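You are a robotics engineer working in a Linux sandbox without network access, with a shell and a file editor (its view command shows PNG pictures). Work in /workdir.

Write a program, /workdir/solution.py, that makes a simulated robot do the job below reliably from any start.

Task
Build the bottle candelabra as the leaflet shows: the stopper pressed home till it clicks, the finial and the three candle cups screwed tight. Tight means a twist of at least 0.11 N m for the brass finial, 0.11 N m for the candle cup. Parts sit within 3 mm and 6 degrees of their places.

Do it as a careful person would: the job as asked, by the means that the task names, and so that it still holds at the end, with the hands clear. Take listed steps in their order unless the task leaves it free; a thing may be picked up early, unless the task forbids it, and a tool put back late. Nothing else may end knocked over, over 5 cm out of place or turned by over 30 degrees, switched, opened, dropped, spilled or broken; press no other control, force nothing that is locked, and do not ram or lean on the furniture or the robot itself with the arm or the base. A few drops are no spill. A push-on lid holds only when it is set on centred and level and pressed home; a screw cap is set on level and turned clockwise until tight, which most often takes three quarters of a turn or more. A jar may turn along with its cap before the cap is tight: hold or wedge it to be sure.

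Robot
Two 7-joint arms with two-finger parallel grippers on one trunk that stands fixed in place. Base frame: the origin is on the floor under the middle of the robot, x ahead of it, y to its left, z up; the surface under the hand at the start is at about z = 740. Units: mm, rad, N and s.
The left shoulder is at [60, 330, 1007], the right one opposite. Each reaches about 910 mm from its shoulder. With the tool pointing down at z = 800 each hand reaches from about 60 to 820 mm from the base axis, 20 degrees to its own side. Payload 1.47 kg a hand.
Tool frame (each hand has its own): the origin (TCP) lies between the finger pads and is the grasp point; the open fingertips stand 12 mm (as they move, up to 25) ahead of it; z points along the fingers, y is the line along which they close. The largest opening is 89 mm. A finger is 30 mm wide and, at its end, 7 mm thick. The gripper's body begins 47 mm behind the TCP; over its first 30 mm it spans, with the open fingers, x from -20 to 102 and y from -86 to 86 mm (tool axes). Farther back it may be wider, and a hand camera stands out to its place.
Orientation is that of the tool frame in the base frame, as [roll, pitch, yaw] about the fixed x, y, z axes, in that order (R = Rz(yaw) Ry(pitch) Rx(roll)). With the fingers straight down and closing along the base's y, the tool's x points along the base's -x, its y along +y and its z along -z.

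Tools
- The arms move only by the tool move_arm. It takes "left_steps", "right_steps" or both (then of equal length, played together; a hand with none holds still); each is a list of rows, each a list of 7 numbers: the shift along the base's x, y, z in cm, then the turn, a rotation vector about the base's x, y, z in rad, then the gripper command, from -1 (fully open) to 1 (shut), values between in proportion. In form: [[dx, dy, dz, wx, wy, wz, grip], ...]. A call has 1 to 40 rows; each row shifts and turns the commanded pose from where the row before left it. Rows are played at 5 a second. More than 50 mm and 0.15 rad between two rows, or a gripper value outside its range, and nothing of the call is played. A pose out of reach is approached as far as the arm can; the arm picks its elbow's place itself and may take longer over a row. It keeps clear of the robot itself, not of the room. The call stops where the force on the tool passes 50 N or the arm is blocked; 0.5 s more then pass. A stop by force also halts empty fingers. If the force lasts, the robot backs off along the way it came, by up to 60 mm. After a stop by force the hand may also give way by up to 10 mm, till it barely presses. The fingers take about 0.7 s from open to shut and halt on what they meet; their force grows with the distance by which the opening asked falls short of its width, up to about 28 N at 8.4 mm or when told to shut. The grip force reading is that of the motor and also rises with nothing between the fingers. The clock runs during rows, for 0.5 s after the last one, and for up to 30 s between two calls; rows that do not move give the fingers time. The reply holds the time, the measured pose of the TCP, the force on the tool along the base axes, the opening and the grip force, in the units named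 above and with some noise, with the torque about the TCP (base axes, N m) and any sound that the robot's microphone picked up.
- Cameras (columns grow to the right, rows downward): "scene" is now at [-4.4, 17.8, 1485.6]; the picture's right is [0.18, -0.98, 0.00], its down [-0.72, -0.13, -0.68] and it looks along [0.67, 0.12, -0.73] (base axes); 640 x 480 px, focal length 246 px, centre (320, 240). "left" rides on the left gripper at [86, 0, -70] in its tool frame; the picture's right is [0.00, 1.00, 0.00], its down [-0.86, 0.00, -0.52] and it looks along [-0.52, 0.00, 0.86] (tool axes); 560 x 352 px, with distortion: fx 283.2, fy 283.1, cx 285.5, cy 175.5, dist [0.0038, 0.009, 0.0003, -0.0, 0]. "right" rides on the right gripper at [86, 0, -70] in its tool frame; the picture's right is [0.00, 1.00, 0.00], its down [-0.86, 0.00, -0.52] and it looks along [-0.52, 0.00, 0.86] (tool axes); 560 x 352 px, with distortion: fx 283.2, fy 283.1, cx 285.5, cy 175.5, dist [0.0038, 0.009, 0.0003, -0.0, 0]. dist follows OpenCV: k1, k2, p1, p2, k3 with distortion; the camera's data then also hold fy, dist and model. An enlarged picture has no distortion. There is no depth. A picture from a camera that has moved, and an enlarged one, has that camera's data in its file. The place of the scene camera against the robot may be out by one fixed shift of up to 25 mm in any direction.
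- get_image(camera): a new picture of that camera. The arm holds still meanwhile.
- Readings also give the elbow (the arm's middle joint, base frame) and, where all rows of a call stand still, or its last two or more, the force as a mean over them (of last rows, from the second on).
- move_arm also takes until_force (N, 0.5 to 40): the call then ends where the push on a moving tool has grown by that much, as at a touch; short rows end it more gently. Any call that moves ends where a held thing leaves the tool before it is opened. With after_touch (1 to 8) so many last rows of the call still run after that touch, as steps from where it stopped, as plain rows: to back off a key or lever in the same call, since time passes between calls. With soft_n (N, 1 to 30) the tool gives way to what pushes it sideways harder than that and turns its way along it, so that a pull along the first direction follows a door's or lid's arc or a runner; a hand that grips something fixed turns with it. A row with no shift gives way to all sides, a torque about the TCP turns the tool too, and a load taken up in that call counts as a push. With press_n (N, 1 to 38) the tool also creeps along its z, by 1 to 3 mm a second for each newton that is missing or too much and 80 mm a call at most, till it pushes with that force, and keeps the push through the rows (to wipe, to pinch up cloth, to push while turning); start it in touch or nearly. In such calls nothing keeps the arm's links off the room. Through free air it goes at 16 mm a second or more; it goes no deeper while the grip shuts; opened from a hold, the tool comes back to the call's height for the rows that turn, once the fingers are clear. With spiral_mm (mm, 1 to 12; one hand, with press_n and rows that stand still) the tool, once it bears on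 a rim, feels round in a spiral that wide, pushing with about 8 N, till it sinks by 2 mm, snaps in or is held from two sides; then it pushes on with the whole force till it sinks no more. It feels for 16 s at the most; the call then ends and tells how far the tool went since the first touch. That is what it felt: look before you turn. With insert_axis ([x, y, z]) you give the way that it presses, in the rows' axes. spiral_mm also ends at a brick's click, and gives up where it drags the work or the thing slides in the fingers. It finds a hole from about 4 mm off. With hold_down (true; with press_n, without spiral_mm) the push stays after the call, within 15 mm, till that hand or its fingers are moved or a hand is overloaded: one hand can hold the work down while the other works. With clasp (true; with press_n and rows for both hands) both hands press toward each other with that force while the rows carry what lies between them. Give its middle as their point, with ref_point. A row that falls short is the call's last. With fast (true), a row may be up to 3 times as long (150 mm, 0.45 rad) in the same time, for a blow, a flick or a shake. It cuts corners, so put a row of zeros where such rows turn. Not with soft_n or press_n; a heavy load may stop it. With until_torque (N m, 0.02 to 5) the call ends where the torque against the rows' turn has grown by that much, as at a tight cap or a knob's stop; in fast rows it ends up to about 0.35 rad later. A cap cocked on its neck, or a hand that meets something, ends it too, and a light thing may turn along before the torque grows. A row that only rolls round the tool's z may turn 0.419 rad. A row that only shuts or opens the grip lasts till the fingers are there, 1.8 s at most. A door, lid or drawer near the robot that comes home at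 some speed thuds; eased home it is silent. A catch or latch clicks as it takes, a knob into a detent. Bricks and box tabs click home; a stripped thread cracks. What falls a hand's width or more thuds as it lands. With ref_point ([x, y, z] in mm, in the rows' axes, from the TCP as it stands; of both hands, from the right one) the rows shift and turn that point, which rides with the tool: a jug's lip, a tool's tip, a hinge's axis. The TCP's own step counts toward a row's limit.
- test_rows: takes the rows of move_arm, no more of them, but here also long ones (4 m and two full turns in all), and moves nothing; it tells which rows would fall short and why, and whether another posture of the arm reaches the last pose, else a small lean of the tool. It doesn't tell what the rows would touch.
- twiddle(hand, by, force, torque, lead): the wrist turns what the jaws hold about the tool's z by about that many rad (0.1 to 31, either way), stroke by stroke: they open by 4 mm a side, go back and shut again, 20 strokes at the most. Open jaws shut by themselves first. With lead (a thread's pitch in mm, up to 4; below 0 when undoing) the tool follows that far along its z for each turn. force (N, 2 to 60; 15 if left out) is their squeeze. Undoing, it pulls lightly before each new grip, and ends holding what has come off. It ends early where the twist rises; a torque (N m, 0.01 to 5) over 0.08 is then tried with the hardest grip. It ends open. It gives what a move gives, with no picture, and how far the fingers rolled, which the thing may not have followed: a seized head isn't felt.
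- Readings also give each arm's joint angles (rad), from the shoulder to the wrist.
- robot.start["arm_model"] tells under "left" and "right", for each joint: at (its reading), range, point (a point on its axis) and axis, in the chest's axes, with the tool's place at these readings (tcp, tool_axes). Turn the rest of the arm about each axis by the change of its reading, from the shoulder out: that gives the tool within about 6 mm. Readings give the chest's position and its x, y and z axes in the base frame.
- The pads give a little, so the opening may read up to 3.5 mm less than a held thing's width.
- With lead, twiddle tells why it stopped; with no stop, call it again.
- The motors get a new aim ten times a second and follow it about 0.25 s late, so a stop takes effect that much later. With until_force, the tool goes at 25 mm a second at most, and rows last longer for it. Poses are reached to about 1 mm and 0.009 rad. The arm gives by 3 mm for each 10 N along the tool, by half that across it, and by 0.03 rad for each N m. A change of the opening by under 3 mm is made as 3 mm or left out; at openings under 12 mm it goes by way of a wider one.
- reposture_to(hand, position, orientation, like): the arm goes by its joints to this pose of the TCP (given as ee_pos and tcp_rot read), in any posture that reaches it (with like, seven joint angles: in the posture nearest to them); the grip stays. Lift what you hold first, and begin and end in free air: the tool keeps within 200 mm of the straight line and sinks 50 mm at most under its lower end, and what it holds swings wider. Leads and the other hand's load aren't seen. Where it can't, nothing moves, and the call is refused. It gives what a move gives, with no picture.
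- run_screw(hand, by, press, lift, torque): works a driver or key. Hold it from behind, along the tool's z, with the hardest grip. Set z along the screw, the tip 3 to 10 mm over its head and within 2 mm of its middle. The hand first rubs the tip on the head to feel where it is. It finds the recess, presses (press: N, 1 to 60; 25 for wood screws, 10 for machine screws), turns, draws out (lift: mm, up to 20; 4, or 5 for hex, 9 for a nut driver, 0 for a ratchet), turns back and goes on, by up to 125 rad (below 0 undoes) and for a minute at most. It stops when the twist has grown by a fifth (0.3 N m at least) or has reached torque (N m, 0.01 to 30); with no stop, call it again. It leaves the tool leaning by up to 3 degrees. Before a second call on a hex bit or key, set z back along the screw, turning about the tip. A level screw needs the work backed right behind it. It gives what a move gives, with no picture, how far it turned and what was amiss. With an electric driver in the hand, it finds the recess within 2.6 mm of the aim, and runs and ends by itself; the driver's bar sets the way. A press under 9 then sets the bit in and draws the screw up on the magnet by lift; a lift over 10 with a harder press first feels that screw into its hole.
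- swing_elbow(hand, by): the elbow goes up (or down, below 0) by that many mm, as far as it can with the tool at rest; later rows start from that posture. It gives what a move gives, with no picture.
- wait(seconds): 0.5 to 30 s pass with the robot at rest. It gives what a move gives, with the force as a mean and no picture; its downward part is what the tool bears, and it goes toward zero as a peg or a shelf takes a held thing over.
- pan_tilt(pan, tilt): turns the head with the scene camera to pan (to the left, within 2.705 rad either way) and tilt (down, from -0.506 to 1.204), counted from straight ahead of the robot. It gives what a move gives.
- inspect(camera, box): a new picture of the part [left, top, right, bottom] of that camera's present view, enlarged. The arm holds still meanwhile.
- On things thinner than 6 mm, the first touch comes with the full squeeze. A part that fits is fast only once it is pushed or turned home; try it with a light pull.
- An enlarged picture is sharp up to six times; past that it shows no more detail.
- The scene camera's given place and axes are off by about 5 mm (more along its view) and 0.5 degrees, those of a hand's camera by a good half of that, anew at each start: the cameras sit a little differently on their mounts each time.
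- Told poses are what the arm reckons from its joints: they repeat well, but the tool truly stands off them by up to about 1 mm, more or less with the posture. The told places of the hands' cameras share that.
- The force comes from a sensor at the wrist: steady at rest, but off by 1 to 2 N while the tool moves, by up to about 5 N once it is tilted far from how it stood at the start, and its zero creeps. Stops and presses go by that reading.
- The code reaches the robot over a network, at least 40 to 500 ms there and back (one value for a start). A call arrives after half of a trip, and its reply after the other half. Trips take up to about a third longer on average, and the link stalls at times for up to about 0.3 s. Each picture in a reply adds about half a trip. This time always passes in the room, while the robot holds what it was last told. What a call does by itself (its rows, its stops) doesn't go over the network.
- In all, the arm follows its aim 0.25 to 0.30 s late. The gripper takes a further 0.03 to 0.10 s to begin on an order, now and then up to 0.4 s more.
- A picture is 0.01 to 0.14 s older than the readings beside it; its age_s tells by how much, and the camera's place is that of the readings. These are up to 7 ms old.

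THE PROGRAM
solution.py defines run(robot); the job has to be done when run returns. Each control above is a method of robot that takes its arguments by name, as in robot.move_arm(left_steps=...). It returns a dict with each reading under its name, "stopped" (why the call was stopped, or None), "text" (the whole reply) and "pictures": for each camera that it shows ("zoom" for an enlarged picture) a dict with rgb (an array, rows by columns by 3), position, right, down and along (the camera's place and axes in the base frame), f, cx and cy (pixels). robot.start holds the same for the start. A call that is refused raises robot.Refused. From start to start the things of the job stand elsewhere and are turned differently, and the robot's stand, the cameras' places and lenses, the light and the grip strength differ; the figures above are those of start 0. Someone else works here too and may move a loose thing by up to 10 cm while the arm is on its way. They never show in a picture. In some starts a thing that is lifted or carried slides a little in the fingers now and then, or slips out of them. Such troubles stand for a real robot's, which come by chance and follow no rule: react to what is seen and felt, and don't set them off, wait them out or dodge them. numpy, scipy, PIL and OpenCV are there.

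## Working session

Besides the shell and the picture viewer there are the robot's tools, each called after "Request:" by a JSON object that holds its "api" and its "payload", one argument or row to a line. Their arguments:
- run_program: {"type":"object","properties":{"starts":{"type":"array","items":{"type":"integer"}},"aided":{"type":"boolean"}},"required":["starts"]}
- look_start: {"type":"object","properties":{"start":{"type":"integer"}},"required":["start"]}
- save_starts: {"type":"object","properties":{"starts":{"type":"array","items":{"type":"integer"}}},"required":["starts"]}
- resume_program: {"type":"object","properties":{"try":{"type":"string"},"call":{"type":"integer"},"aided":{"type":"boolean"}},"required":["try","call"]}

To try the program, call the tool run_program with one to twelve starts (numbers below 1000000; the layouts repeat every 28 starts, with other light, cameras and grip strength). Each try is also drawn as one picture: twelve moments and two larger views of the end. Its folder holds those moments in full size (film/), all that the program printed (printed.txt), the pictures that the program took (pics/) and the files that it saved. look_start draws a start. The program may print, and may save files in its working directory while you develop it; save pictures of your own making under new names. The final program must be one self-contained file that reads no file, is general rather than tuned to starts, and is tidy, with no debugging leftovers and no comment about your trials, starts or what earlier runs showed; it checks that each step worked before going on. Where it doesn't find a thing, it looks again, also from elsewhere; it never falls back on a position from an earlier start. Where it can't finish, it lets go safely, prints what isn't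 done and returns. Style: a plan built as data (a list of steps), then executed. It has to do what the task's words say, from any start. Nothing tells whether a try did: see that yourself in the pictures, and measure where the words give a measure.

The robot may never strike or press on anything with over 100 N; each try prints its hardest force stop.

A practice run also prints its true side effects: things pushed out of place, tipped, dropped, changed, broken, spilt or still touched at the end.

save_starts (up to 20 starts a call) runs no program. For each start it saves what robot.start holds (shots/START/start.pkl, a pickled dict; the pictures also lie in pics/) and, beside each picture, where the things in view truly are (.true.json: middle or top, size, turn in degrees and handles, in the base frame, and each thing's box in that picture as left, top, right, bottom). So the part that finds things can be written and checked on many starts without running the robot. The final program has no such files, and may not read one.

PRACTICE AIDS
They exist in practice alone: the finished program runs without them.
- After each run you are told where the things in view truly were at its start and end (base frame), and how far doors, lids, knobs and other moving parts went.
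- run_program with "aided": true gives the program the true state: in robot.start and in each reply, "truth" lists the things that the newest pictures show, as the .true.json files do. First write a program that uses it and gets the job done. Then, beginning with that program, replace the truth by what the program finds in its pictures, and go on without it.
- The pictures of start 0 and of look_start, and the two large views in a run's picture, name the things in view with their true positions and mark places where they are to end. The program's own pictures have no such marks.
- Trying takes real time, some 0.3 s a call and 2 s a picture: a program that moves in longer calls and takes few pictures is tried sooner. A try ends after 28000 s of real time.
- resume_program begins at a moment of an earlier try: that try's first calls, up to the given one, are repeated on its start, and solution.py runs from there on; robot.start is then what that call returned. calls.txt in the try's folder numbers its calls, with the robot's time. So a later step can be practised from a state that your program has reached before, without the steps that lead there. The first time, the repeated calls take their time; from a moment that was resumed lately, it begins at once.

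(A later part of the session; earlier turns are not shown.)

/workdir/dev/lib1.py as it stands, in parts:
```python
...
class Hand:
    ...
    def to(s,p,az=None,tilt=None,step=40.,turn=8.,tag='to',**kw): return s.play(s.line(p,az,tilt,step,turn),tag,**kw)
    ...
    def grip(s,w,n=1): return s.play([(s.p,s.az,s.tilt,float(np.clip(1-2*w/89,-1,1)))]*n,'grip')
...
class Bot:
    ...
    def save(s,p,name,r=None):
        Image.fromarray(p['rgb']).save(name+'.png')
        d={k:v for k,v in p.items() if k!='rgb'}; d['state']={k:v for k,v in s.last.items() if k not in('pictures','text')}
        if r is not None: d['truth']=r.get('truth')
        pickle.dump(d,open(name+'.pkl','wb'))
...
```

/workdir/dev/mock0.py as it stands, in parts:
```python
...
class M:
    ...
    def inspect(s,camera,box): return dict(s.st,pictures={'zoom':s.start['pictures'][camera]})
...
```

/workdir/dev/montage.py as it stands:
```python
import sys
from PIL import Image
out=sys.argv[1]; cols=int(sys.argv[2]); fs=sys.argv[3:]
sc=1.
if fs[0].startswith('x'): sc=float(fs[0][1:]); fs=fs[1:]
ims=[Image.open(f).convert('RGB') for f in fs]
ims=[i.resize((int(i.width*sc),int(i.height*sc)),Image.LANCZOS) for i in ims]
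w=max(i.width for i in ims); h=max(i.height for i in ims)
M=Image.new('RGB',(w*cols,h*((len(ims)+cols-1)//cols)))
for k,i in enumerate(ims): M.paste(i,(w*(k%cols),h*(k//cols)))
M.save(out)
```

View /tmp/a.png

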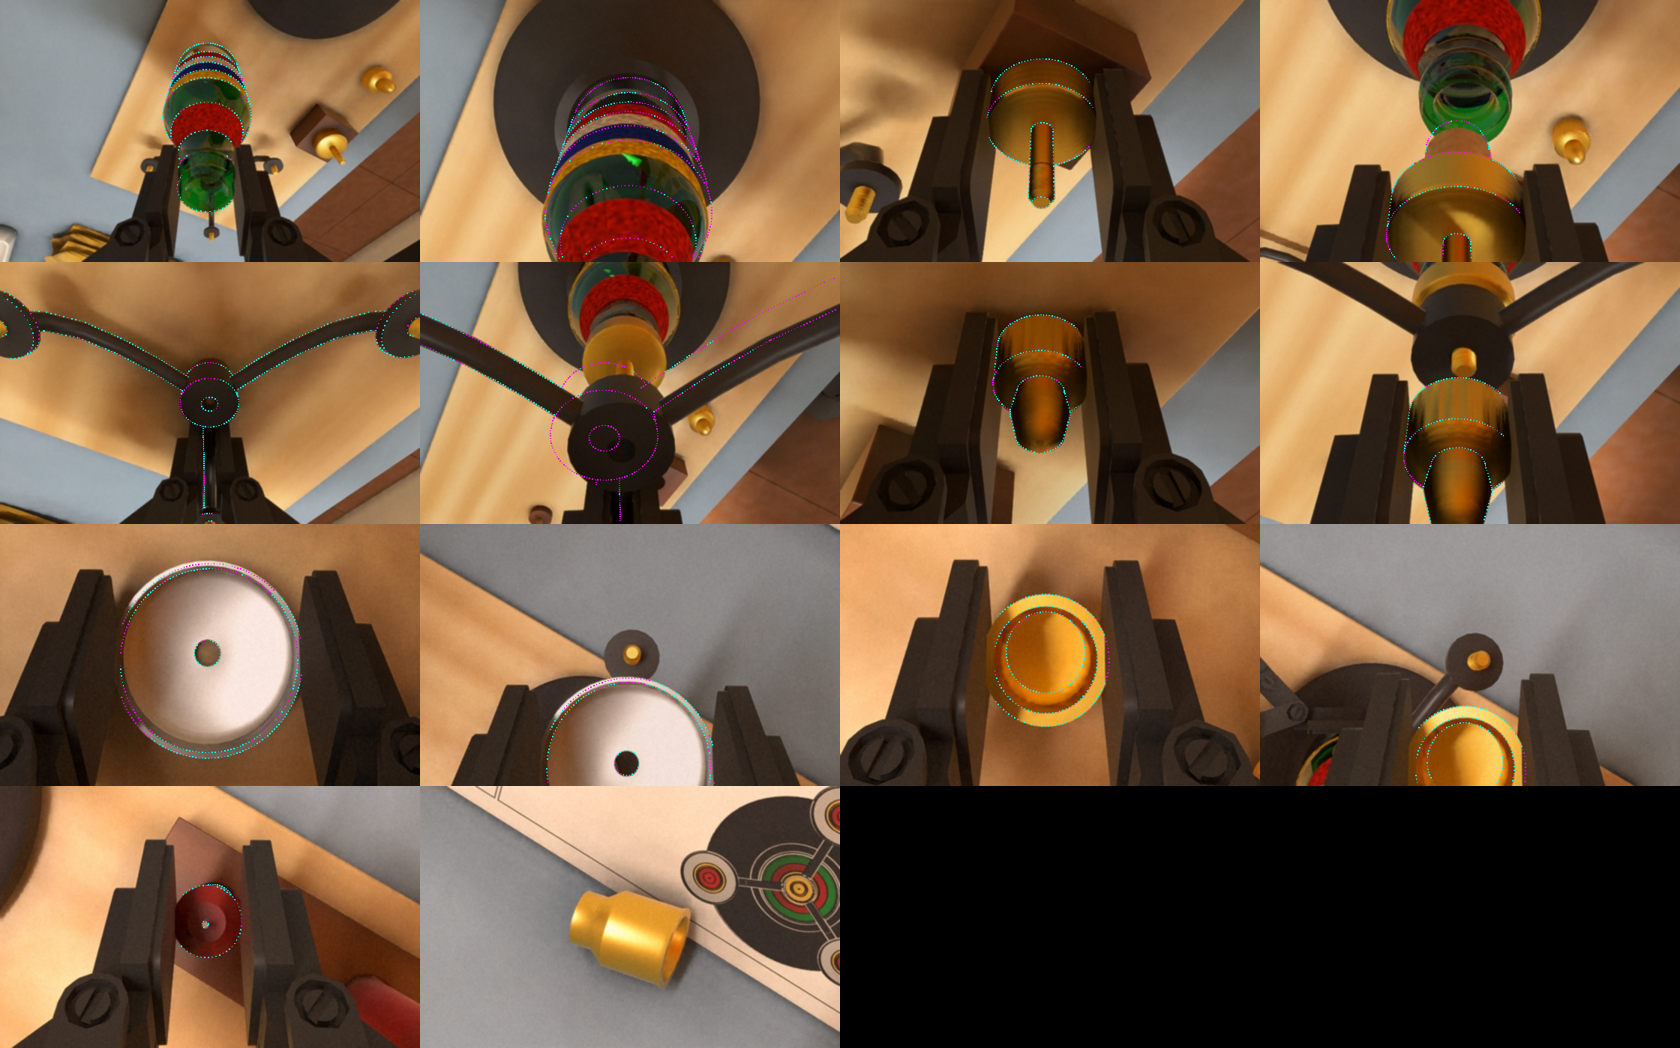

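```bash
cd /workdir; cat > dev/e16.py <<'E'
def run(robot):
    b=Bot(robot); L,R=b.L,b.R
    Hand.say=lambda s,tag='':None
    def box(h,bx,name):
        r=robot.inspect(camera=h.name,box=bx); b.last=dict(b.last,**{k:v for k,v in r.items() if k.startswith(('left','right'))}); b.save(r['pictures']['zoom'],name,r)
    for h in (L,R):
        box(h,[90,130,480,352],f'f0_{h.name}')
    L.to([500,230,1030],0,42,turn=8.5); R.to([500,-130,1030],0,42,turn=8.5)
    for h in (L,R):
        for k,bx in enumerate(([0,0,320,200],[240,0,560,200],[0,152,320,352],[240,152,560,352])):
            if k<2: box(h,bx,f's{k}_{h.name}')
        box(h,[90,130,480,352],f'f1_{h.name}')
    L.to([600,330,880],-60,20); R.to([600,-200,880],30,20)
    for h in (L,R):
        box(h,[90,130,480,352],f'f2_{h.name}')
        h.grip(30); h.grip(30); box(h,[190,120,380,240],f'f3_{h.name}')
E
cat dev/lib1.py dev/e16.py > solution.py; python3 dev/mock0.py && echo ok
```

```text
ok
```

Request:
{"api": "run_program", "payload": {
  "starts": [2,3,4,5,6,7,8,9,10,11,12,0],
  "aided": true
}}

```text
start 2: the program ran to its end; ended at 22 s after 20 calls; force stops 0; side effects: none; picture: runs/022_start2/film.png
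truly, at the start (base frame, mm): small banded bottle middle [710.0, 210.0, 824.0], turned 0.0 degrees; three-armed bracket middle [663.0, 315.0, 775.0], turned -90.0 degrees; drip pan middle [575.0, -65.0, 754.0], turned 0.0 degrees; short red candle middle [725.0, -80.0, 784.0], turned 0.0 degrees; drip pan middle [575.0, -143.0, 754.0], turned 0.0 degrees; short red candle middle [725.0, -145.0, 784.0], turned 0.0 degrees; drip pan middle [575.0, -221.0, 754.0], turned 0.0 degrees; short red candle middle [725.0, -210.0, 784.0], turned 0.0 degrees; brass stopper middle [575.0, 205.0, 779.0], turned 0.0 degrees; brass finial middle [570.0, 135.0, 765.0], turned 0.0 degrees; candle cup middle [647.0, -75.0, 765.0], turned 0.0 degrees; candle cup middle [647.0, -145.0, 765.0], turned 0.0 degrees; candle cup middle [647.0, -215.0, 765.0], turned 0.0 degrees; work board middle [650.0, 70.0, 756.0], turned -90.0 degrees; iron foot middle [685.0, 70.0, 766.0], turned -90.0 degrees
truly, at the end (base frame, mm): small banded bottle middle [710.0, 210.0, 824.0], turned 0.0 degrees; three-armed bracket middle [663.0, 315.0, 775.0], turned -90.0 degrees; drip pan middle [575.0, -65.0, 754.0], turned 0.0 degrees; short red candle middle [725.0, -80.0, 784.0], turned 0.0 degrees; drip pan middle [575.0, -143.0, 754.0], turned 0.0 degrees; short red candle middle [725.0, -145.0, 784.0], turned 0.0 degrees; drip pan middle [575.0, -221.0, 754.0], turned 0.0 degrees; short red candle middle [725.0, -210.0, 784.0], turned 0.0 degrees; brass stopper middle [575.0, 205.0, 779.0], turned 0.0 degrees; brass finial middle [570.0, 135.0, 765.0], turned 0.0 degrees; candle cup middle [647.0, -75.0, 765.0], turned 0.0 degrees; candle cup middle [647.0, -145.0, 765.0], turned 0.0 degrees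; candle cup middle [647.0, -215.0, 765.0], turned 0.0 degrees; work board middle [650.0, 70.0, 756.0], turned -90.0 degrees; iron foot middle [685.0, 70.0, 766.0], turned -90.0 degrees; folded yellow t-shirt middle [668.0, 608.0, 771.0], turned -89.0 degrees

start 3: the program ran to its end; ended at 21 s after 20 calls; force stops 0; side effects: none; picture: runs/022_start3/film.png
truly, at the start (base frame, mm): small banded bottle middle [710.0, 210.0, 824.0], turned 0.0 degrees; three-armed bracket middle [663.0, 315.0, 775.0], turned -90.0 degrees; drip pan middle [575.0, -65.0, 754.0], turned 0.0 degrees; short red candle middle [725.0, -80.0, 784.0], turned 0.0 degrees; drip pan middle [575.0, -143.0, 754.0], turned 0.0 degrees; short red candle middle [725.0, -145.0, 784.0], turned 0.0 degrees; drip pan middle [575.0, -221.0, 754.0], turned 0.0 degrees; short red candle middle [725.0, -210.0, 784.0], turned 0.0 degrees; brass stopper middle [575.0, 205.0, 779.0], turned 0.0 degrees; brass finial middle [570.0, 135.0, 765.0], turned 0.0 degrees; candle cup middle [647.0, -75.0, 765.0], turned 0.0 degrees; candle cup middle [647.0, -145.0, 765.0], turned 0.0 degrees; candle cup middle [647.0, -215.0, 765.0], turned 0.0 degrees; work board middle [650.0, 70.0, 756.0], turned -90.0 degrees; iron foot middle [685.0, 70.0, 766.0], turned -90.0 degrees
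truly, at the end (base frame, mm): small banded bottle middle [710.0, 210.0, 824.0], turned 0.0 degrees; three-armed bracket middle [663.0, 315.0, 775.0], turned -90.0 degrees; drip pan middle [575.0, -65.0, 754.0], turned 0.0 degrees; short red candle middle [725.0, -80.0, 784.0], turned 0.0 degrees; drip pan middle [575.0, -143.0, 754.0], turned 0.0 degrees; short red candle middle [725.0, -145.0, 784.0], turned 0.0 degrees; drip pan middle [575.0, -221.0, 754.0], turned 0.0 degrees; short red candle middle [725.0, -210.0, 784.0], turned 0.0 degrees; brass stopper middle [575.0, 205.0, 779.0], turned 0.0 degrees; brass finial middle [570.0, 135.0, 765.0], turned 0.0 degrees; candle cup middle [647.0, -75.0, 765.0], turned 0.0 degrees; candle cup middle [647.0, -145.0, 765.0], turned 0.0 degrees; candle cup middle [647.0, -215.0, 765.0], turned 0.0 degrees; work board middle [650.0, 70.0, 756.0], turned -90.0 degrees; iron foot middle [685.0, 70.0, 766.0], turned -90.0 degrees; folded yellow t-shirt middle [668.0, 608.0, 771.0], turned -89.0 degrees

start 4: the program ran to its end; ended at 20 s after 20 calls; force stops 0; side effects: none; picture: runs/022_start4/film.png
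truly, at the start (base frame, mm): small banded bottle middle [710.0, 210.0, 824.0], turned 0.0 degrees; three-armed bracket middle [663.0, 315.0, 775.0], turned -90.0 degrees; drip pan middle [575.0, -65.0, 754.0], turned 0.0 degrees; short red candle middle [725.0, -80.0, 784.0], turned 0.0 degrees; drip pan middle [575.0, -143.0, 754.0], turned 0.0 degrees; short red candle middle [725.0, -145.0, 784.0], turned 0.0 degrees; drip pan middle [575.0, -221.0, 754.0], turned 0.0 degrees; short red candle middle [725.0, -210.0, 784.0], turned 0.0 degrees; brass stopper middle [575.0, 205.0, 779.0], turned 0.0 degrees; brass finial middle [570.0, 135.0, 765.0], turned 0.0 degrees; candle cup middle [647.0, -75.0, 765.0], turned 0.0 degrees; candle cup middle [647.0, -145.0, 765.0], turned 0.0 degrees; candle cup middle [647.0, -215.0, 765.0], turned 0.0 degrees; work board middle [650.0, 70.0, 756.0], turned -90.0 degrees; iron foot middle [685.0, 70.0, 766.0], turned -90.0 degrees
truly, at the end (base frame, mm): small banded bottle middle [710.0, 210.0, 824.0], turned 0.0 degrees; three-armed bracket middle [663.0, 315.0, 775.0], turned -90.0 degrees; drip pan middle [575.0, -65.0, 754.0], turned 0.0 degrees; short red candle middle [725.0, -80.0, 784.0], turned 0.0 degrees; drip pan middle [575.0, -143.0, 754.0], turned 0.0 degrees; short red candle middle [725.0, -145.0, 784.0], turned 0.0 degrees; drip pan middle [575.0, -221.0, 754.0], turned 0.0 degrees; short red candle middle [725.0, -210.0, 784.0], turned 0.0 degrees; brass stopper middle [575.0, 205.0, 779.0], turned 0.0 degrees; brass finial middle [570.0, 135.0, 765.0], turned 0.0 degrees; candle cup middle [647.0, -75.0, 765.0], turned 0.0 degrees; candle cup middle [647.0, -145.0, 765.0], turned 0.0 degrees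; candle cup middle [647.0, -215.0, 765.0], turned 0.0 degrees; work board middle [650.0, 70.0, 756.0], turned -90.0 degrees; iron foot middle [685.0, 70.0, 766.0], turned -90.0 degrees; folded yellow t-shirt middle [668.0, 608.0, 771.0], turned -89.0 degrees

start 5: the program ran to its end; ended at 22 s after 20 calls; force stops 0; side effects: none; picture: runs/022_start5/film.png
truly, at the start (base frame, mm): small banded bottle middle [710.0, 210.0, 824.0], turned 0.0 degrees; three-armed bracket middle [663.0, 315.0, 775.0], turned -90.0 degrees; drip pan middle [575.0, -65.0, 754.0], turned 0.0 degrees; short red candle middle [725.0, -80.0, 784.0], turned 0.0 degrees; drip pan middle [575.0, -143.0, 754.0], turned 0.0 degrees; short red candle middle [725.0, -145.0, 784.0], turned 0.0 degrees; drip pan middle [575.0, -221.0, 754.0], turned 0.0 degrees; short red candle middle [725.0, -210.0, 784.0], turned 0.0 degrees; brass stopper middle [575.0, 205.0, 779.0], turned 0.0 degrees; brass finial middle [570.0, 135.0, 765.0], turned 0.0 degrees; candle cup middle [647.0, -75.0, 765.0], turned 0.0 degrees; candle cup middle [647.0, -145.0, 765.0], turned 0.0 degrees; candle cup middle [647.0, -215.0, 765.0], turned 0.0 degrees; work board middle [650.0, 70.0, 756.0], turned -90.0 degrees; iron foot middle [685.0, 70.0, 766.0], turned -90.0 degrees
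truly, at the end (base frame, mm): small banded bottle middle [710.0, 210.0, 824.0], turned 0.0 degrees; three-armed bracket middle [663.0, 315.0, 775.0], turned -90.0 degrees; drip pan middle [575.0, -65.0, 754.0], turned 0.0 degrees; short red candle middle [725.0, -80.0, 784.0], turned 0.0 degrees; drip pan middle [575.0, -143.0, 754.0], turned 0.0 degrees; short red candle middle [725.0, -145.0, 784.0], turned 0.0 degrees; drip pan middle [575.0, -221.0, 754.0], turned 0.0 degrees; short red candle middle [725.0, -210.0, 784.0], turned 0.0 degrees; brass stopper middle [575.0, 205.0, 779.0], turned 0.0 degrees; brass finial middle [570.0, 135.0, 765.0], turned 0.0 degrees; candle cup middle [647.0, -75.0, 765.0], turned 0.0 degrees; candle cup middle [647.0, -145.0, 765.0], turned 0.0 degrees; candle cup middle [647.0, -215.0, 765.0], turned 0.0 degrees; work board middle [650.0, 70.0, 756.0], turned -90.0 degrees; iron foot middle [685.0, 70.0, 766.0], turned -90.0 degrees; folded yellow t-shirt middle [668.0, 608.0, 771.0], turned -89.0 degrees

start 6: the program ran to its end; ended at 27 s after 20 calls; force stops 0; side effects: none; picture: runs/022_start6/film.png
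truly, at the start (base frame, mm): small banded bottle middle [710.0, 210.0, 824.0], turned 0.0 degrees; three-armed bracket middle [663.0, 315.0, 775.0], turned -90.0 degrees; drip pan middle [575.0, -65.0, 754.0], turned 0.0 degrees; short red candle middle [725.0, -80.0, 784.0], turned 0.0 degrees; drip pan middle [575.0, -143.0, 754.0], turned 0.0 degrees; short red candle middle [725.0, -145.0, 784.0], turned 0.0 degrees; drip pan middle [575.0, -221.0, 754.0], turned 0.0 degrees; short red candle middle [725.0, -210.0, 784.0], turned 0.0 degrees; brass stopper middle [575.0, 205.0, 779.0], turned 0.0 degrees; brass finial middle [570.0, 135.0, 765.0], turned 0.0 degrees; candle cup middle [647.0, -75.0, 765.0], turned 0.0 degrees; candle cup middle [647.0, -145.0, 765.0], turned 0.0 degrees; candle cup middle [647.0, -215.0, 765.0], turned 0.0 degrees; work board middle [650.0, 70.0, 756.0], turned -90.0 degrees; iron foot middle [685.0, 70.0, 766.0], turned -90.0 degrees
truly, at the end (base frame, mm): small banded bottle middle [710.0, 210.0, 824.0], turned 0.0 degrees; three-armed bracket middle [663.0, 315.0, 775.0], turned -90.0 degrees; drip pan middle [575.0, -65.0, 754.0], turned 0.0 degrees; short red candle middle [725.0, -80.0, 784.0], turned 0.0 degrees; drip pan middle [575.0, -143.0, 754.0], turned 0.0 degrees; short red candle middle [725.0, -145.0, 784.0], turned 0.0 degrees; drip pan middle [575.0, -221.0, 754.0], turned 0.0 degrees; short red candle middle [725.0, -210.0, 784.0], turned 0.0 degrees; brass stopper middle [575.0, 205.0, 779.0], turned 0.0 degrees; brass finial middle [570.0, 135.0, 765.0], turned 0.0 degrees; candle cup middle [647.0, -75.0, 765.0], turned 0.0 degrees; candle cup middle [647.0, -145.0, 765.0], turned 0.0 degrees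; candle cup middle [647.0, -215.0, 765.0], turned 0.0 degrees; work board middle [650.0, 70.0, 756.0], turned -90.0 degrees; iron foot middle [685.0, 70.0, 766.0], turned -90.0 degrees; folded yellow t-shirt middle [668.0, 608.0, 771.0], turned -89.0 degrees

start 7: the program ran to its end; ended at 33 s after 20 calls; force stops 0; side effects: none; picture: runs/022_start7/film.png
truly, at the start (base frame, mm): small banded bottle middle [710.0, 210.0, 824.0], turned 0.0 degrees; three-armed bracket middle [663.0, 315.0, 775.0], turned -90.0 degrees; drip pan middle [575.0, -65.0, 754.0], turned 0.0 degrees; short red candle middle [725.0, -80.0, 784.0], turned 0.0 degrees; drip pan middle [575.0, -143.0, 754.0], turned 0.0 degrees; short red candle middle [725.0, -145.0, 784.0], turned 0.0 degrees; drip pan middle [575.0, -221.0, 754.0], turned 0.0 degrees; short red candle middle [725.0, -210.0, 784.0], turned 0.0 degrees; brass stopper middle [575.0, 205.0, 779.0], turned 0.0 degrees; brass finial middle [570.0, 135.0, 765.0], turned 0.0 degrees; candle cup middle [647.0, -75.0, 765.0], turned 0.0 degrees; candle cup middle [647.0, -145.0, 765.0], turned 0.0 degrees; candle cup middle [647.0, -215.0, 765.0], turned 0.0 degrees; work board middle [650.0, 70.0, 756.0], turned -90.0 degrees; iron foot middle [685.0, 70.0, 766.0], turned -90.0 degrees
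truly, at the end (base frame, mm): small banded bottle middle [710.0, 210.0, 824.0], turned 0.0 degrees; three-armed bracket middle [663.0, 315.0, 775.0], turned -90.0 degrees; drip pan middle [575.0, -65.0, 754.0], turned 0.0 degrees; short red candle middle [725.0, -80.0, 784.0], turned 0.0 degrees; drip pan middle [575.0, -143.0, 754.0], turned 0.0 degrees; short red candle middle [725.0, -145.0, 784.0], turned 0.0 degrees; drip pan middle [575.0, -221.0, 754.0], turned 0.0 degrees; short red candle middle [725.0, -210.0, 784.0], turned 0.0 degrees; brass stopper middle [575.0, 205.0, 779.0], turned 0.0 degrees; brass finial middle [570.0, 135.0, 765.0], turned 0.0 degrees; candle cup middle [647.0, -75.0, 765.0], turned 0.0 degrees; candle cup middle [647.0, -145.0, 765.0], turned 0.0 degrees; candle cup middle [647.0, -215.0, 765.0], turned 0.0 degrees; work board middle [650.0, 70.0, 756.0], turned -90.0 degrees; iron foot middle [685.0, 70.0, 766.0], turned -90.0 degrees; folded yellow t-shirt middle [668.0, 608.0, 771.0], turned -89.0 degrees

start 8: the program ran to its end; ended at 25 s after 20 calls; force stops 0; side effects: none; picture: runs/022_start8/film.png
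truly, at the start (base frame, mm): small banded bottle middle [710.0, 210.0, 824.0], turned 0.0 degrees; three-armed bracket middle [663.0, 315.0, 775.0], turned -90.0 degrees; drip pan middle [575.0, -65.0, 754.0], turned 0.0 degrees; short red candle middle [725.0, -80.0, 784.0], turned 0.0 degrees; drip pan middle [575.0, -143.0, 754.0], turned 0.0 degrees; short red candle middle [725.0, -145.0, 784.0], turned 0.0 degrees; drip pan middle [575.0, -221.0, 754.0], turned 0.0 degrees; short red candle middle [725.0, -210.0, 784.0], turned 0.0 degrees; brass stopper middle [575.0, 205.0, 779.0], turned 0.0 degrees; brass finial middle [570.0, 135.0, 765.0], turned 0.0 degrees; candle cup middle [647.0, -75.0, 765.0], turned 0.0 degrees; candle cup middle [647.0, -145.0, 765.0], turned 0.0 degrees; candle cup middle [647.0, -215.0, 765.0], turned 0.0 degrees; work board middle [650.0, 70.0, 756.0], turned -90.0 degrees; iron foot middle [685.0, 70.0, 766.0], turned -90.0 degrees
truly, at the end (base frame, mm): small banded bottle middle [710.0, 210.0, 824.0], turned 0.0 degrees; three-armed bracket middle [663.0, 315.0, 775.0], turned -90.0 degrees; drip pan middle [575.0, -65.0, 754.0], turned 0.0 degrees; short red candle middle [725.0, -80.0, 784.0], turned 0.0 degrees; drip pan middle [575.0, -143.0, 754.0], turned 0.0 degrees; short red candle middle [725.0, -145.0, 784.0], turned 0.0 degrees; drip pan middle [575.0, -221.0, 754.0], turned 0.0 degrees; short red candle middle [725.0, -210.0, 784.0], turned 0.0 degrees; brass stopper middle [575.0, 205.0, 779.0], turned 0.0 degrees; brass finial middle [570.0, 135.0, 765.0], turned 0.0 degrees; candle cup middle [647.0, -75.0, 765.0], turned 0.0 degrees; candle cup middle [647.0, -145.0, 765.0], turned 0.0 degrees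; candle cup middle [647.0, -215.0, 765.0], turned 0.0 degrees; work board middle [650.0, 70.0, 756.0], turned -90.0 degrees; iron foot middle [685.0, 70.0, 766.0], turned -90.0 degrees; folded yellow t-shirt middle [668.0, 608.0, 771.0], turned -89.0 degrees

start 9: the program ran to its end; ended at 22 s after 20 calls; force stops 0; side effects: none; picture: runs/022_start9/film.png
truly, at the start (base frame, mm): small banded bottle middle [710.0, 210.0, 824.0], turned 0.0 degrees; three-armed bracket middle [663.0, 315.0, 775.0], turned -90.0 degrees; drip pan middle [575.0, -65.0, 754.0], turned 0.0 degrees; short red candle middle [725.0, -80.0, 784.0], turned 0.0 degrees; drip pan middle [575.0, -143.0, 754.0], turned 0.0 degrees; short red candle middle [725.0, -145.0, 784.0], turned 0.0 degrees; drip pan middle [575.0, -221.0, 754.0], turned 0.0 degrees; short red candle middle [725.0, -210.0, 784.0], turned 0.0 degrees; brass stopper middle [575.0, 205.0, 779.0], turned 0.0 degrees; brass finial middle [570.0, 135.0, 765.0], turned 0.0 degrees; candle cup middle [647.0, -75.0, 765.0], turned 0.0 degrees; candle cup middle [647.0, -145.0, 765.0], turned 0.0 degrees; candle cup middle [647.0, -215.0, 765.0], turned 0.0 degrees; work board middle [650.0, 70.0, 756.0], turned -90.0 degrees; iron foot middle [685.0, 70.0, 766.0], turned -90.0 degrees
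truly, at the end (base frame, mm): small banded bottle middle [710.0, 210.0, 824.0], turned 0.0 degrees; three-armed bracket middle [663.0, 315.0, 775.0], turned -90.0 degrees; drip pan middle [575.0, -65.0, 754.0], turned 0.0 degrees; short red candle middle [725.0, -80.0, 784.0], turned 0.0 degrees; drip pan middle [575.0, -143.0, 754.0], turned 0.0 degrees; short red candle middle [725.0, -145.0, 784.0], turned 0.0 degrees; drip pan middle [575.0, -221.0, 754.0], turned 0.0 degrees; short red candle middle [725.0, -210.0, 784.0], turned 0.0 degrees; brass stopper middle [575.0, 205.0, 779.0], turned 0.0 degrees; brass finial middle [570.0, 135.0, 765.0], turned 0.0 degrees; candle cup middle [647.0, -75.0, 765.0], turned 0.0 degrees; candle cup middle [647.0, -145.0, 765.0], turned 0.0 degrees; candle cup middle [647.0, -215.0, 765.0], turned 0.0 degrees; work board middle [650.0, 70.0, 756.0], turned -90.0 degrees; iron foot middle [685.0, 70.0, 766.0], turned -90.0 degrees; folded yellow t-shirt middle [668.0, 608.0, 771.0], turned -89.0 degrees

start 10: the program ran to its end; ended at 23 s after 20 calls; force stops 0; side effects: none; picture: runs/022_start10/film.png
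truly, at the start (base frame, mm): small banded bottle middle [710.0, 210.0, 824.0], turned 0.0 degrees; three-armed bracket middle [663.0, 315.0, 775.0], turned -90.0 degrees; drip pan middle [575.0, -65.0, 754.0], turned 0.0 degrees; short red candle middle [725.0, -80.0, 784.0], turned 0.0 degrees; drip pan middle [575.0, -143.0, 754.0], turned 0.0 degrees; short red candle middle [725.0, -145.0, 784.0], turned 0.0 degrees; drip pan middle [575.0, -221.0, 754.0], turned 0.0 degrees; short red candle middle [725.0, -210.0, 784.0], turned 0.0 degrees; brass stopper middle [575.0, 205.0, 779.0], turned 0.0 degrees; brass finial middle [570.0, 135.0, 765.0], turned 0.0 degrees; candle cup middle [647.0, -75.0, 765.0], turned 0.0 degrees; candle cup middle [647.0, -145.0, 765.0], turned 0.0 degrees; candle cup middle [647.0, -215.0, 765.0], turned 0.0 degrees; work board middle [650.0, 70.0, 756.0], turned -90.0 degrees; iron foot middle [685.0, 70.0, 766.0], turned -90.0 degrees
truly, at the end (base frame, mm): small banded bottle middle [710.0, 210.0, 824.0], turned 0.0 degrees; three-armed bracket middle [663.0, 315.0, 775.0], turned -90.0 degrees; drip pan middle [575.0, -65.0, 754.0], turned 0.0 degrees; short red candle middle [725.0, -80.0, 784.0], turned 0.0 degrees; drip pan middle [575.0, -143.0, 754.0], turned 0.0 degrees; short red candle middle [725.0, -145.0, 784.0], turned 0.0 degrees; drip pan middle [575.0, -221.0, 754.0], turned 0.0 degrees; short red candle middle [725.0, -210.0, 784.0], turned 0.0 degrees; brass stopper middle [575.0, 205.0, 779.0], turned 0.0 degrees; brass finial middle [570.0, 135.0, 765.0], turned 0.0 degrees; candle cup middle [647.0, -75.0, 765.0], turned 0.0 degrees; candle cup middle [647.0, -145.0, 765.0], turned 0.0 degrees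; candle cup middle [647.0, -215.0, 765.0], turned 0.0 degrees; work board middle [650.0, 70.0, 756.0], turned -90.0 degrees; iron foot middle [685.0, 70.0, 766.0], turned -90.0 degrees; folded yellow t-shirt middle [668.0, 608.0, 771.0], turned -89.0 degrees

start 11: the program ran to its end; ended at 23 s after 20 calls; force stops 0; side effects: none; picture: runs/022_start11/film.png
truly, at the start (base frame, mm): small banded bottle middle [710.0, 210.0, 824.0], turned 0.0 degrees; three-armed bracket middle [663.0, 315.0, 775.0], turned -90.0 degrees; drip pan middle [575.0, -65.0, 754.0], turned 0.0 degrees; short red candle middle [725.0, -80.0, 784.0], turned 0.0 degrees; drip pan middle [575.0, -143.0, 754.0], turned 0.0 degrees; short red candle middle [725.0, -145.0, 784.0], turned 0.0 degrees; drip pan middle [575.0, -221.0, 754.0], turned 0.0 degrees; short red candle middle [725.0, -210.0, 784.0], turned 0.0 degrees; brass stopper middle [575.0, 205.0, 779.0], turned 0.0 degrees; brass finial middle [570.0, 135.0, 765.0], turned 0.0 degrees; candle cup middle [647.0, -75.0, 765.0], turned 0.0 degrees; candle cup middle [647.0, -145.0, 765.0], turned 0.0 degrees; candle cup middle [647.0, -215.0, 765.0], turned 0.0 degrees; work board middle [650.0, 70.0, 756.0], turned -90.0 degrees; iron foot middle [685.0, 70.0, 766.0], turned -90.0 degrees
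truly, at the end (base frame, mm): small banded bottle middle [710.0, 210.0, 824.0], turned 0.0 degrees; three-armed bracket middle [663.0, 315.0, 775.0], turned -90.0 degrees; drip pan middle [575.0, -65.0, 754.0], turned 0.0 degrees; short red candle middle [725.0, -80.0, 784.0], turned 0.0 degrees; drip pan middle [575.0, -143.0, 754.0], turned 0.0 degrees; short red candle middle [725.0, -145.0, 784.0], turned 0.0 degrees; drip pan middle [575.0, -221.0, 754.0], turned 0.0 degrees; short red candle middle [725.0, -210.0, 784.0], turned 0.0 degrees; brass stopper middle [575.0, 205.0, 779.0], turned 0.0 degrees; brass finial middle [570.0, 135.0, 765.0], turned 0.0 degrees; candle cup middle [647.0, -75.0, 765.0], turned 0.0 degrees; candle cup middle [647.0, -145.0, 765.0], turned 0.0 degrees; candle cup middle [647.0, -215.0, 765.0], turned 0.0 degrees; work board middle [650.0, 70.0, 756.0], turned -90.0 degrees; iron foot middle [685.0, 70.0, 766.0], turned -90.0 degrees; folded yellow t-shirt middle [668.0, 608.0, 771.0], turned -89.0 degrees

start 12: the program ran to its end; ended at 33 s after 20 calls; force stops 0; side effects: none; picture: runs/022_start12/film.png
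truly, at the start (base frame, mm): small banded bottle middle [710.0, 210.0, 824.0], turned 0.0 degrees; three-armed bracket middle [663.0, 315.0, 775.0], turned -90.0 degrees; drip pan middle [575.0, -65.0, 754.0], turned 0.0 degrees; short red candle middle [725.0, -80.0, 784.0], turned 0.0 degrees; drip pan middle [575.0, -143.0, 754.0], turned 0.0 degrees; short red candle middle [725.0, -145.0, 784.0], turned 0.0 degrees; drip pan middle [575.0, -221.0, 754.0], turned 0.0 degrees; short red candle middle [725.0, -210.0, 784.0], turned 0.0 degrees; brass stopper middle [575.0, 205.0, 779.0], turned 0.0 degrees; brass finial middle [570.0, 135.0, 765.0], turned 0.0 degrees; candle cup middle [647.0, -75.0, 765.0], turned 0.0 degrees; candle cup middle [647.0, -145.0, 765.0], turned 0.0 degrees; candle cup middle [647.0, -215.0, 765.0], turned 0.0 degrees; work board middle [650.0, 70.0, 756.0], turned -90.0 degrees; iron foot middle [685.0, 70.0, 766.0], turned -90.0 degrees; tea towel middle [677.0, -489.0, 761.0], its own corners [[565.0, -495.0, 741.0], [656.0, -537.0, 741.0], [805.0, -512.0, 741.0], [662.0, -516.0, 799.0]], 20% lying open
truly, at the end (base frame, mm): small banded bottle middle [710.0, 210.0, 824.0], turned 0.0 degrees; three-armed bracket middle [663.0, 315.0, 775.0], turned -90.0 degrees; drip pan middle [575.0, -65.0, 754.0], turned 0.0 degrees; short red candle middle [725.0, -80.0, 784.0], turned 0.0 degrees; drip pan middle [575.0, -143.0, 754.0], turned 0.0 degrees; short red candle middle [725.0, -145.0, 784.0], turned 0.0 degrees; drip pan middle [575.0, -221.0, 754.0], turned 0.0 degrees; short red candle middle [725.0, -210.0, 784.0], turned 0.0 degrees; brass stopper middle [575.0, 205.0, 779.0], turned 0.0 degrees; brass finial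 middle [570.0, 135.0, 765.0], turned 0.0 degrees; candle cup middle [647.0, -75.0, 765.0], turned 0.0 degrees; candle cup middle [647.0, -145.0, 765.0], turned 0.0 degrees; candle cup middle [647.0, -215.0, 765.0], turned 0.0 degrees; work board middle [650.0, 70.0, 756.0], turned -90.0 degrees; iron foot middle [685.0, 70.0, 766.0], turned -90.0 degrees; folded yellow t-shirt middle [668.0, 608.0, 771.0], turned -89.0 degrees

start 0: the program ran to its end; ended at 29 s after 20 calls; force stops 0; side effects: none; picture: runs/022_start0/film.png
truly, at the start (base frame, mm): small banded bottle middle [710.0, 210.0, 824.0], turned 0.0 degrees; three-armed bracket middle [663.0, 315.0, 775.0], turned -90.0 degrees; drip pan middle [575.0, -65.0, 754.0], turned 0.0 degrees; short red candle middle [725.0, -80.0, 784.0], turned 0.0 degrees; drip pan middle [575.0, -143.0, 754.0], turned 0.0 degrees; short red candle middle [725.0, -145.0, 784.0], turned 0.0 degrees; drip pan middle [575.0, -221.0, 754.0], turned 0.0 degrees; short red candle middle [725.0, -210.0, 784.0], turned 0.0 degrees; brass stopper middle [575.0, 205.0, 779.0], turned 0.0 degrees; brass finial middle [570.0, 135.0, 765.0], turned 0.0 degrees; candle cup middle [647.0, -75.0, 765.0], turned 0.0 degrees; candle cup middle [647.0, -145.0, 765.0], turned 0.0 degrees; candle cup middle [647.0, -215.0, 765.0], turned 0.0 degrees; tea towel middle [677.0, -489.0, 761.0], its own corners [[565.0, -495.0, 741.0], [656.0, -537.0, 741.0], [805.0, -512.0, 741.0], [662.0, -516.0, 799.0]], 20% lying open; work board middle [650.0, 70.0, 756.0], turned -90.0 degrees; iron foot middle [685.0, 70.0, 766.0], turned -90.0 degrees
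truly, at the end (base frame, mm): small banded bottle middle [710.0, 210.0, 824.0], turned 0.0 degrees; three-armed bracket middle [663.0, 315.0, 775.0], turned -90.0 degrees; drip pan middle [575.0, -65.0, 754.0], turned 0.0 degrees; short red candle middle [725.0, -80.0, 784.0], turned 0.0 degrees; drip pan middle [575.0, -143.0, 754.0], turned 0.0 degrees; short red candle middle [725.0, -145.0, 784.0], turned 0.0 degrees; drip pan middle [575.0, -221.0, 754.0], turned 0.0 degrees; short red candle middle [725.0, -210.0, 784.0], turned 0.0 degrees; brass stopper middle [575.0, 205.0, 779.0], turned 0.0 degrees; brass finial middle [570.0, 135.0, 765.0], turned 0.0 degrees; candle cup middle [647.0, -75.0, 765.0], turned 0.0 degrees; candle cup middle [647.0, -145.0, 765.0], turned 0.0 degrees; candle cup middle [647.0, -215.0, 765.0], turned 0.0 degrees; work board middle [650.0, 70.0, 756.0], turned -90.0 degrees; iron foot middle [685.0, 70.0, 766.0], turned -90.0 degrees; folded yellow t-shirt middle [668.0, 608.0, 771.0], turned -89.0 degrees
```

```bash
cd /workdir; python3 dev/montage.py /tmp/a.png 3 runs/022_start2/f0_left.png runs/022_start2/f0_right.png runs/022_start3/f1_left.png runs/022_start5/f2_left.png runs/022_start5/f2_right.png runs/022_start7/f3_right.png runs/022_start8/s0_left.png runs/022_start8/s1_left.png runs/022_start8/s1_right.png
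```

```text
(no output)
```

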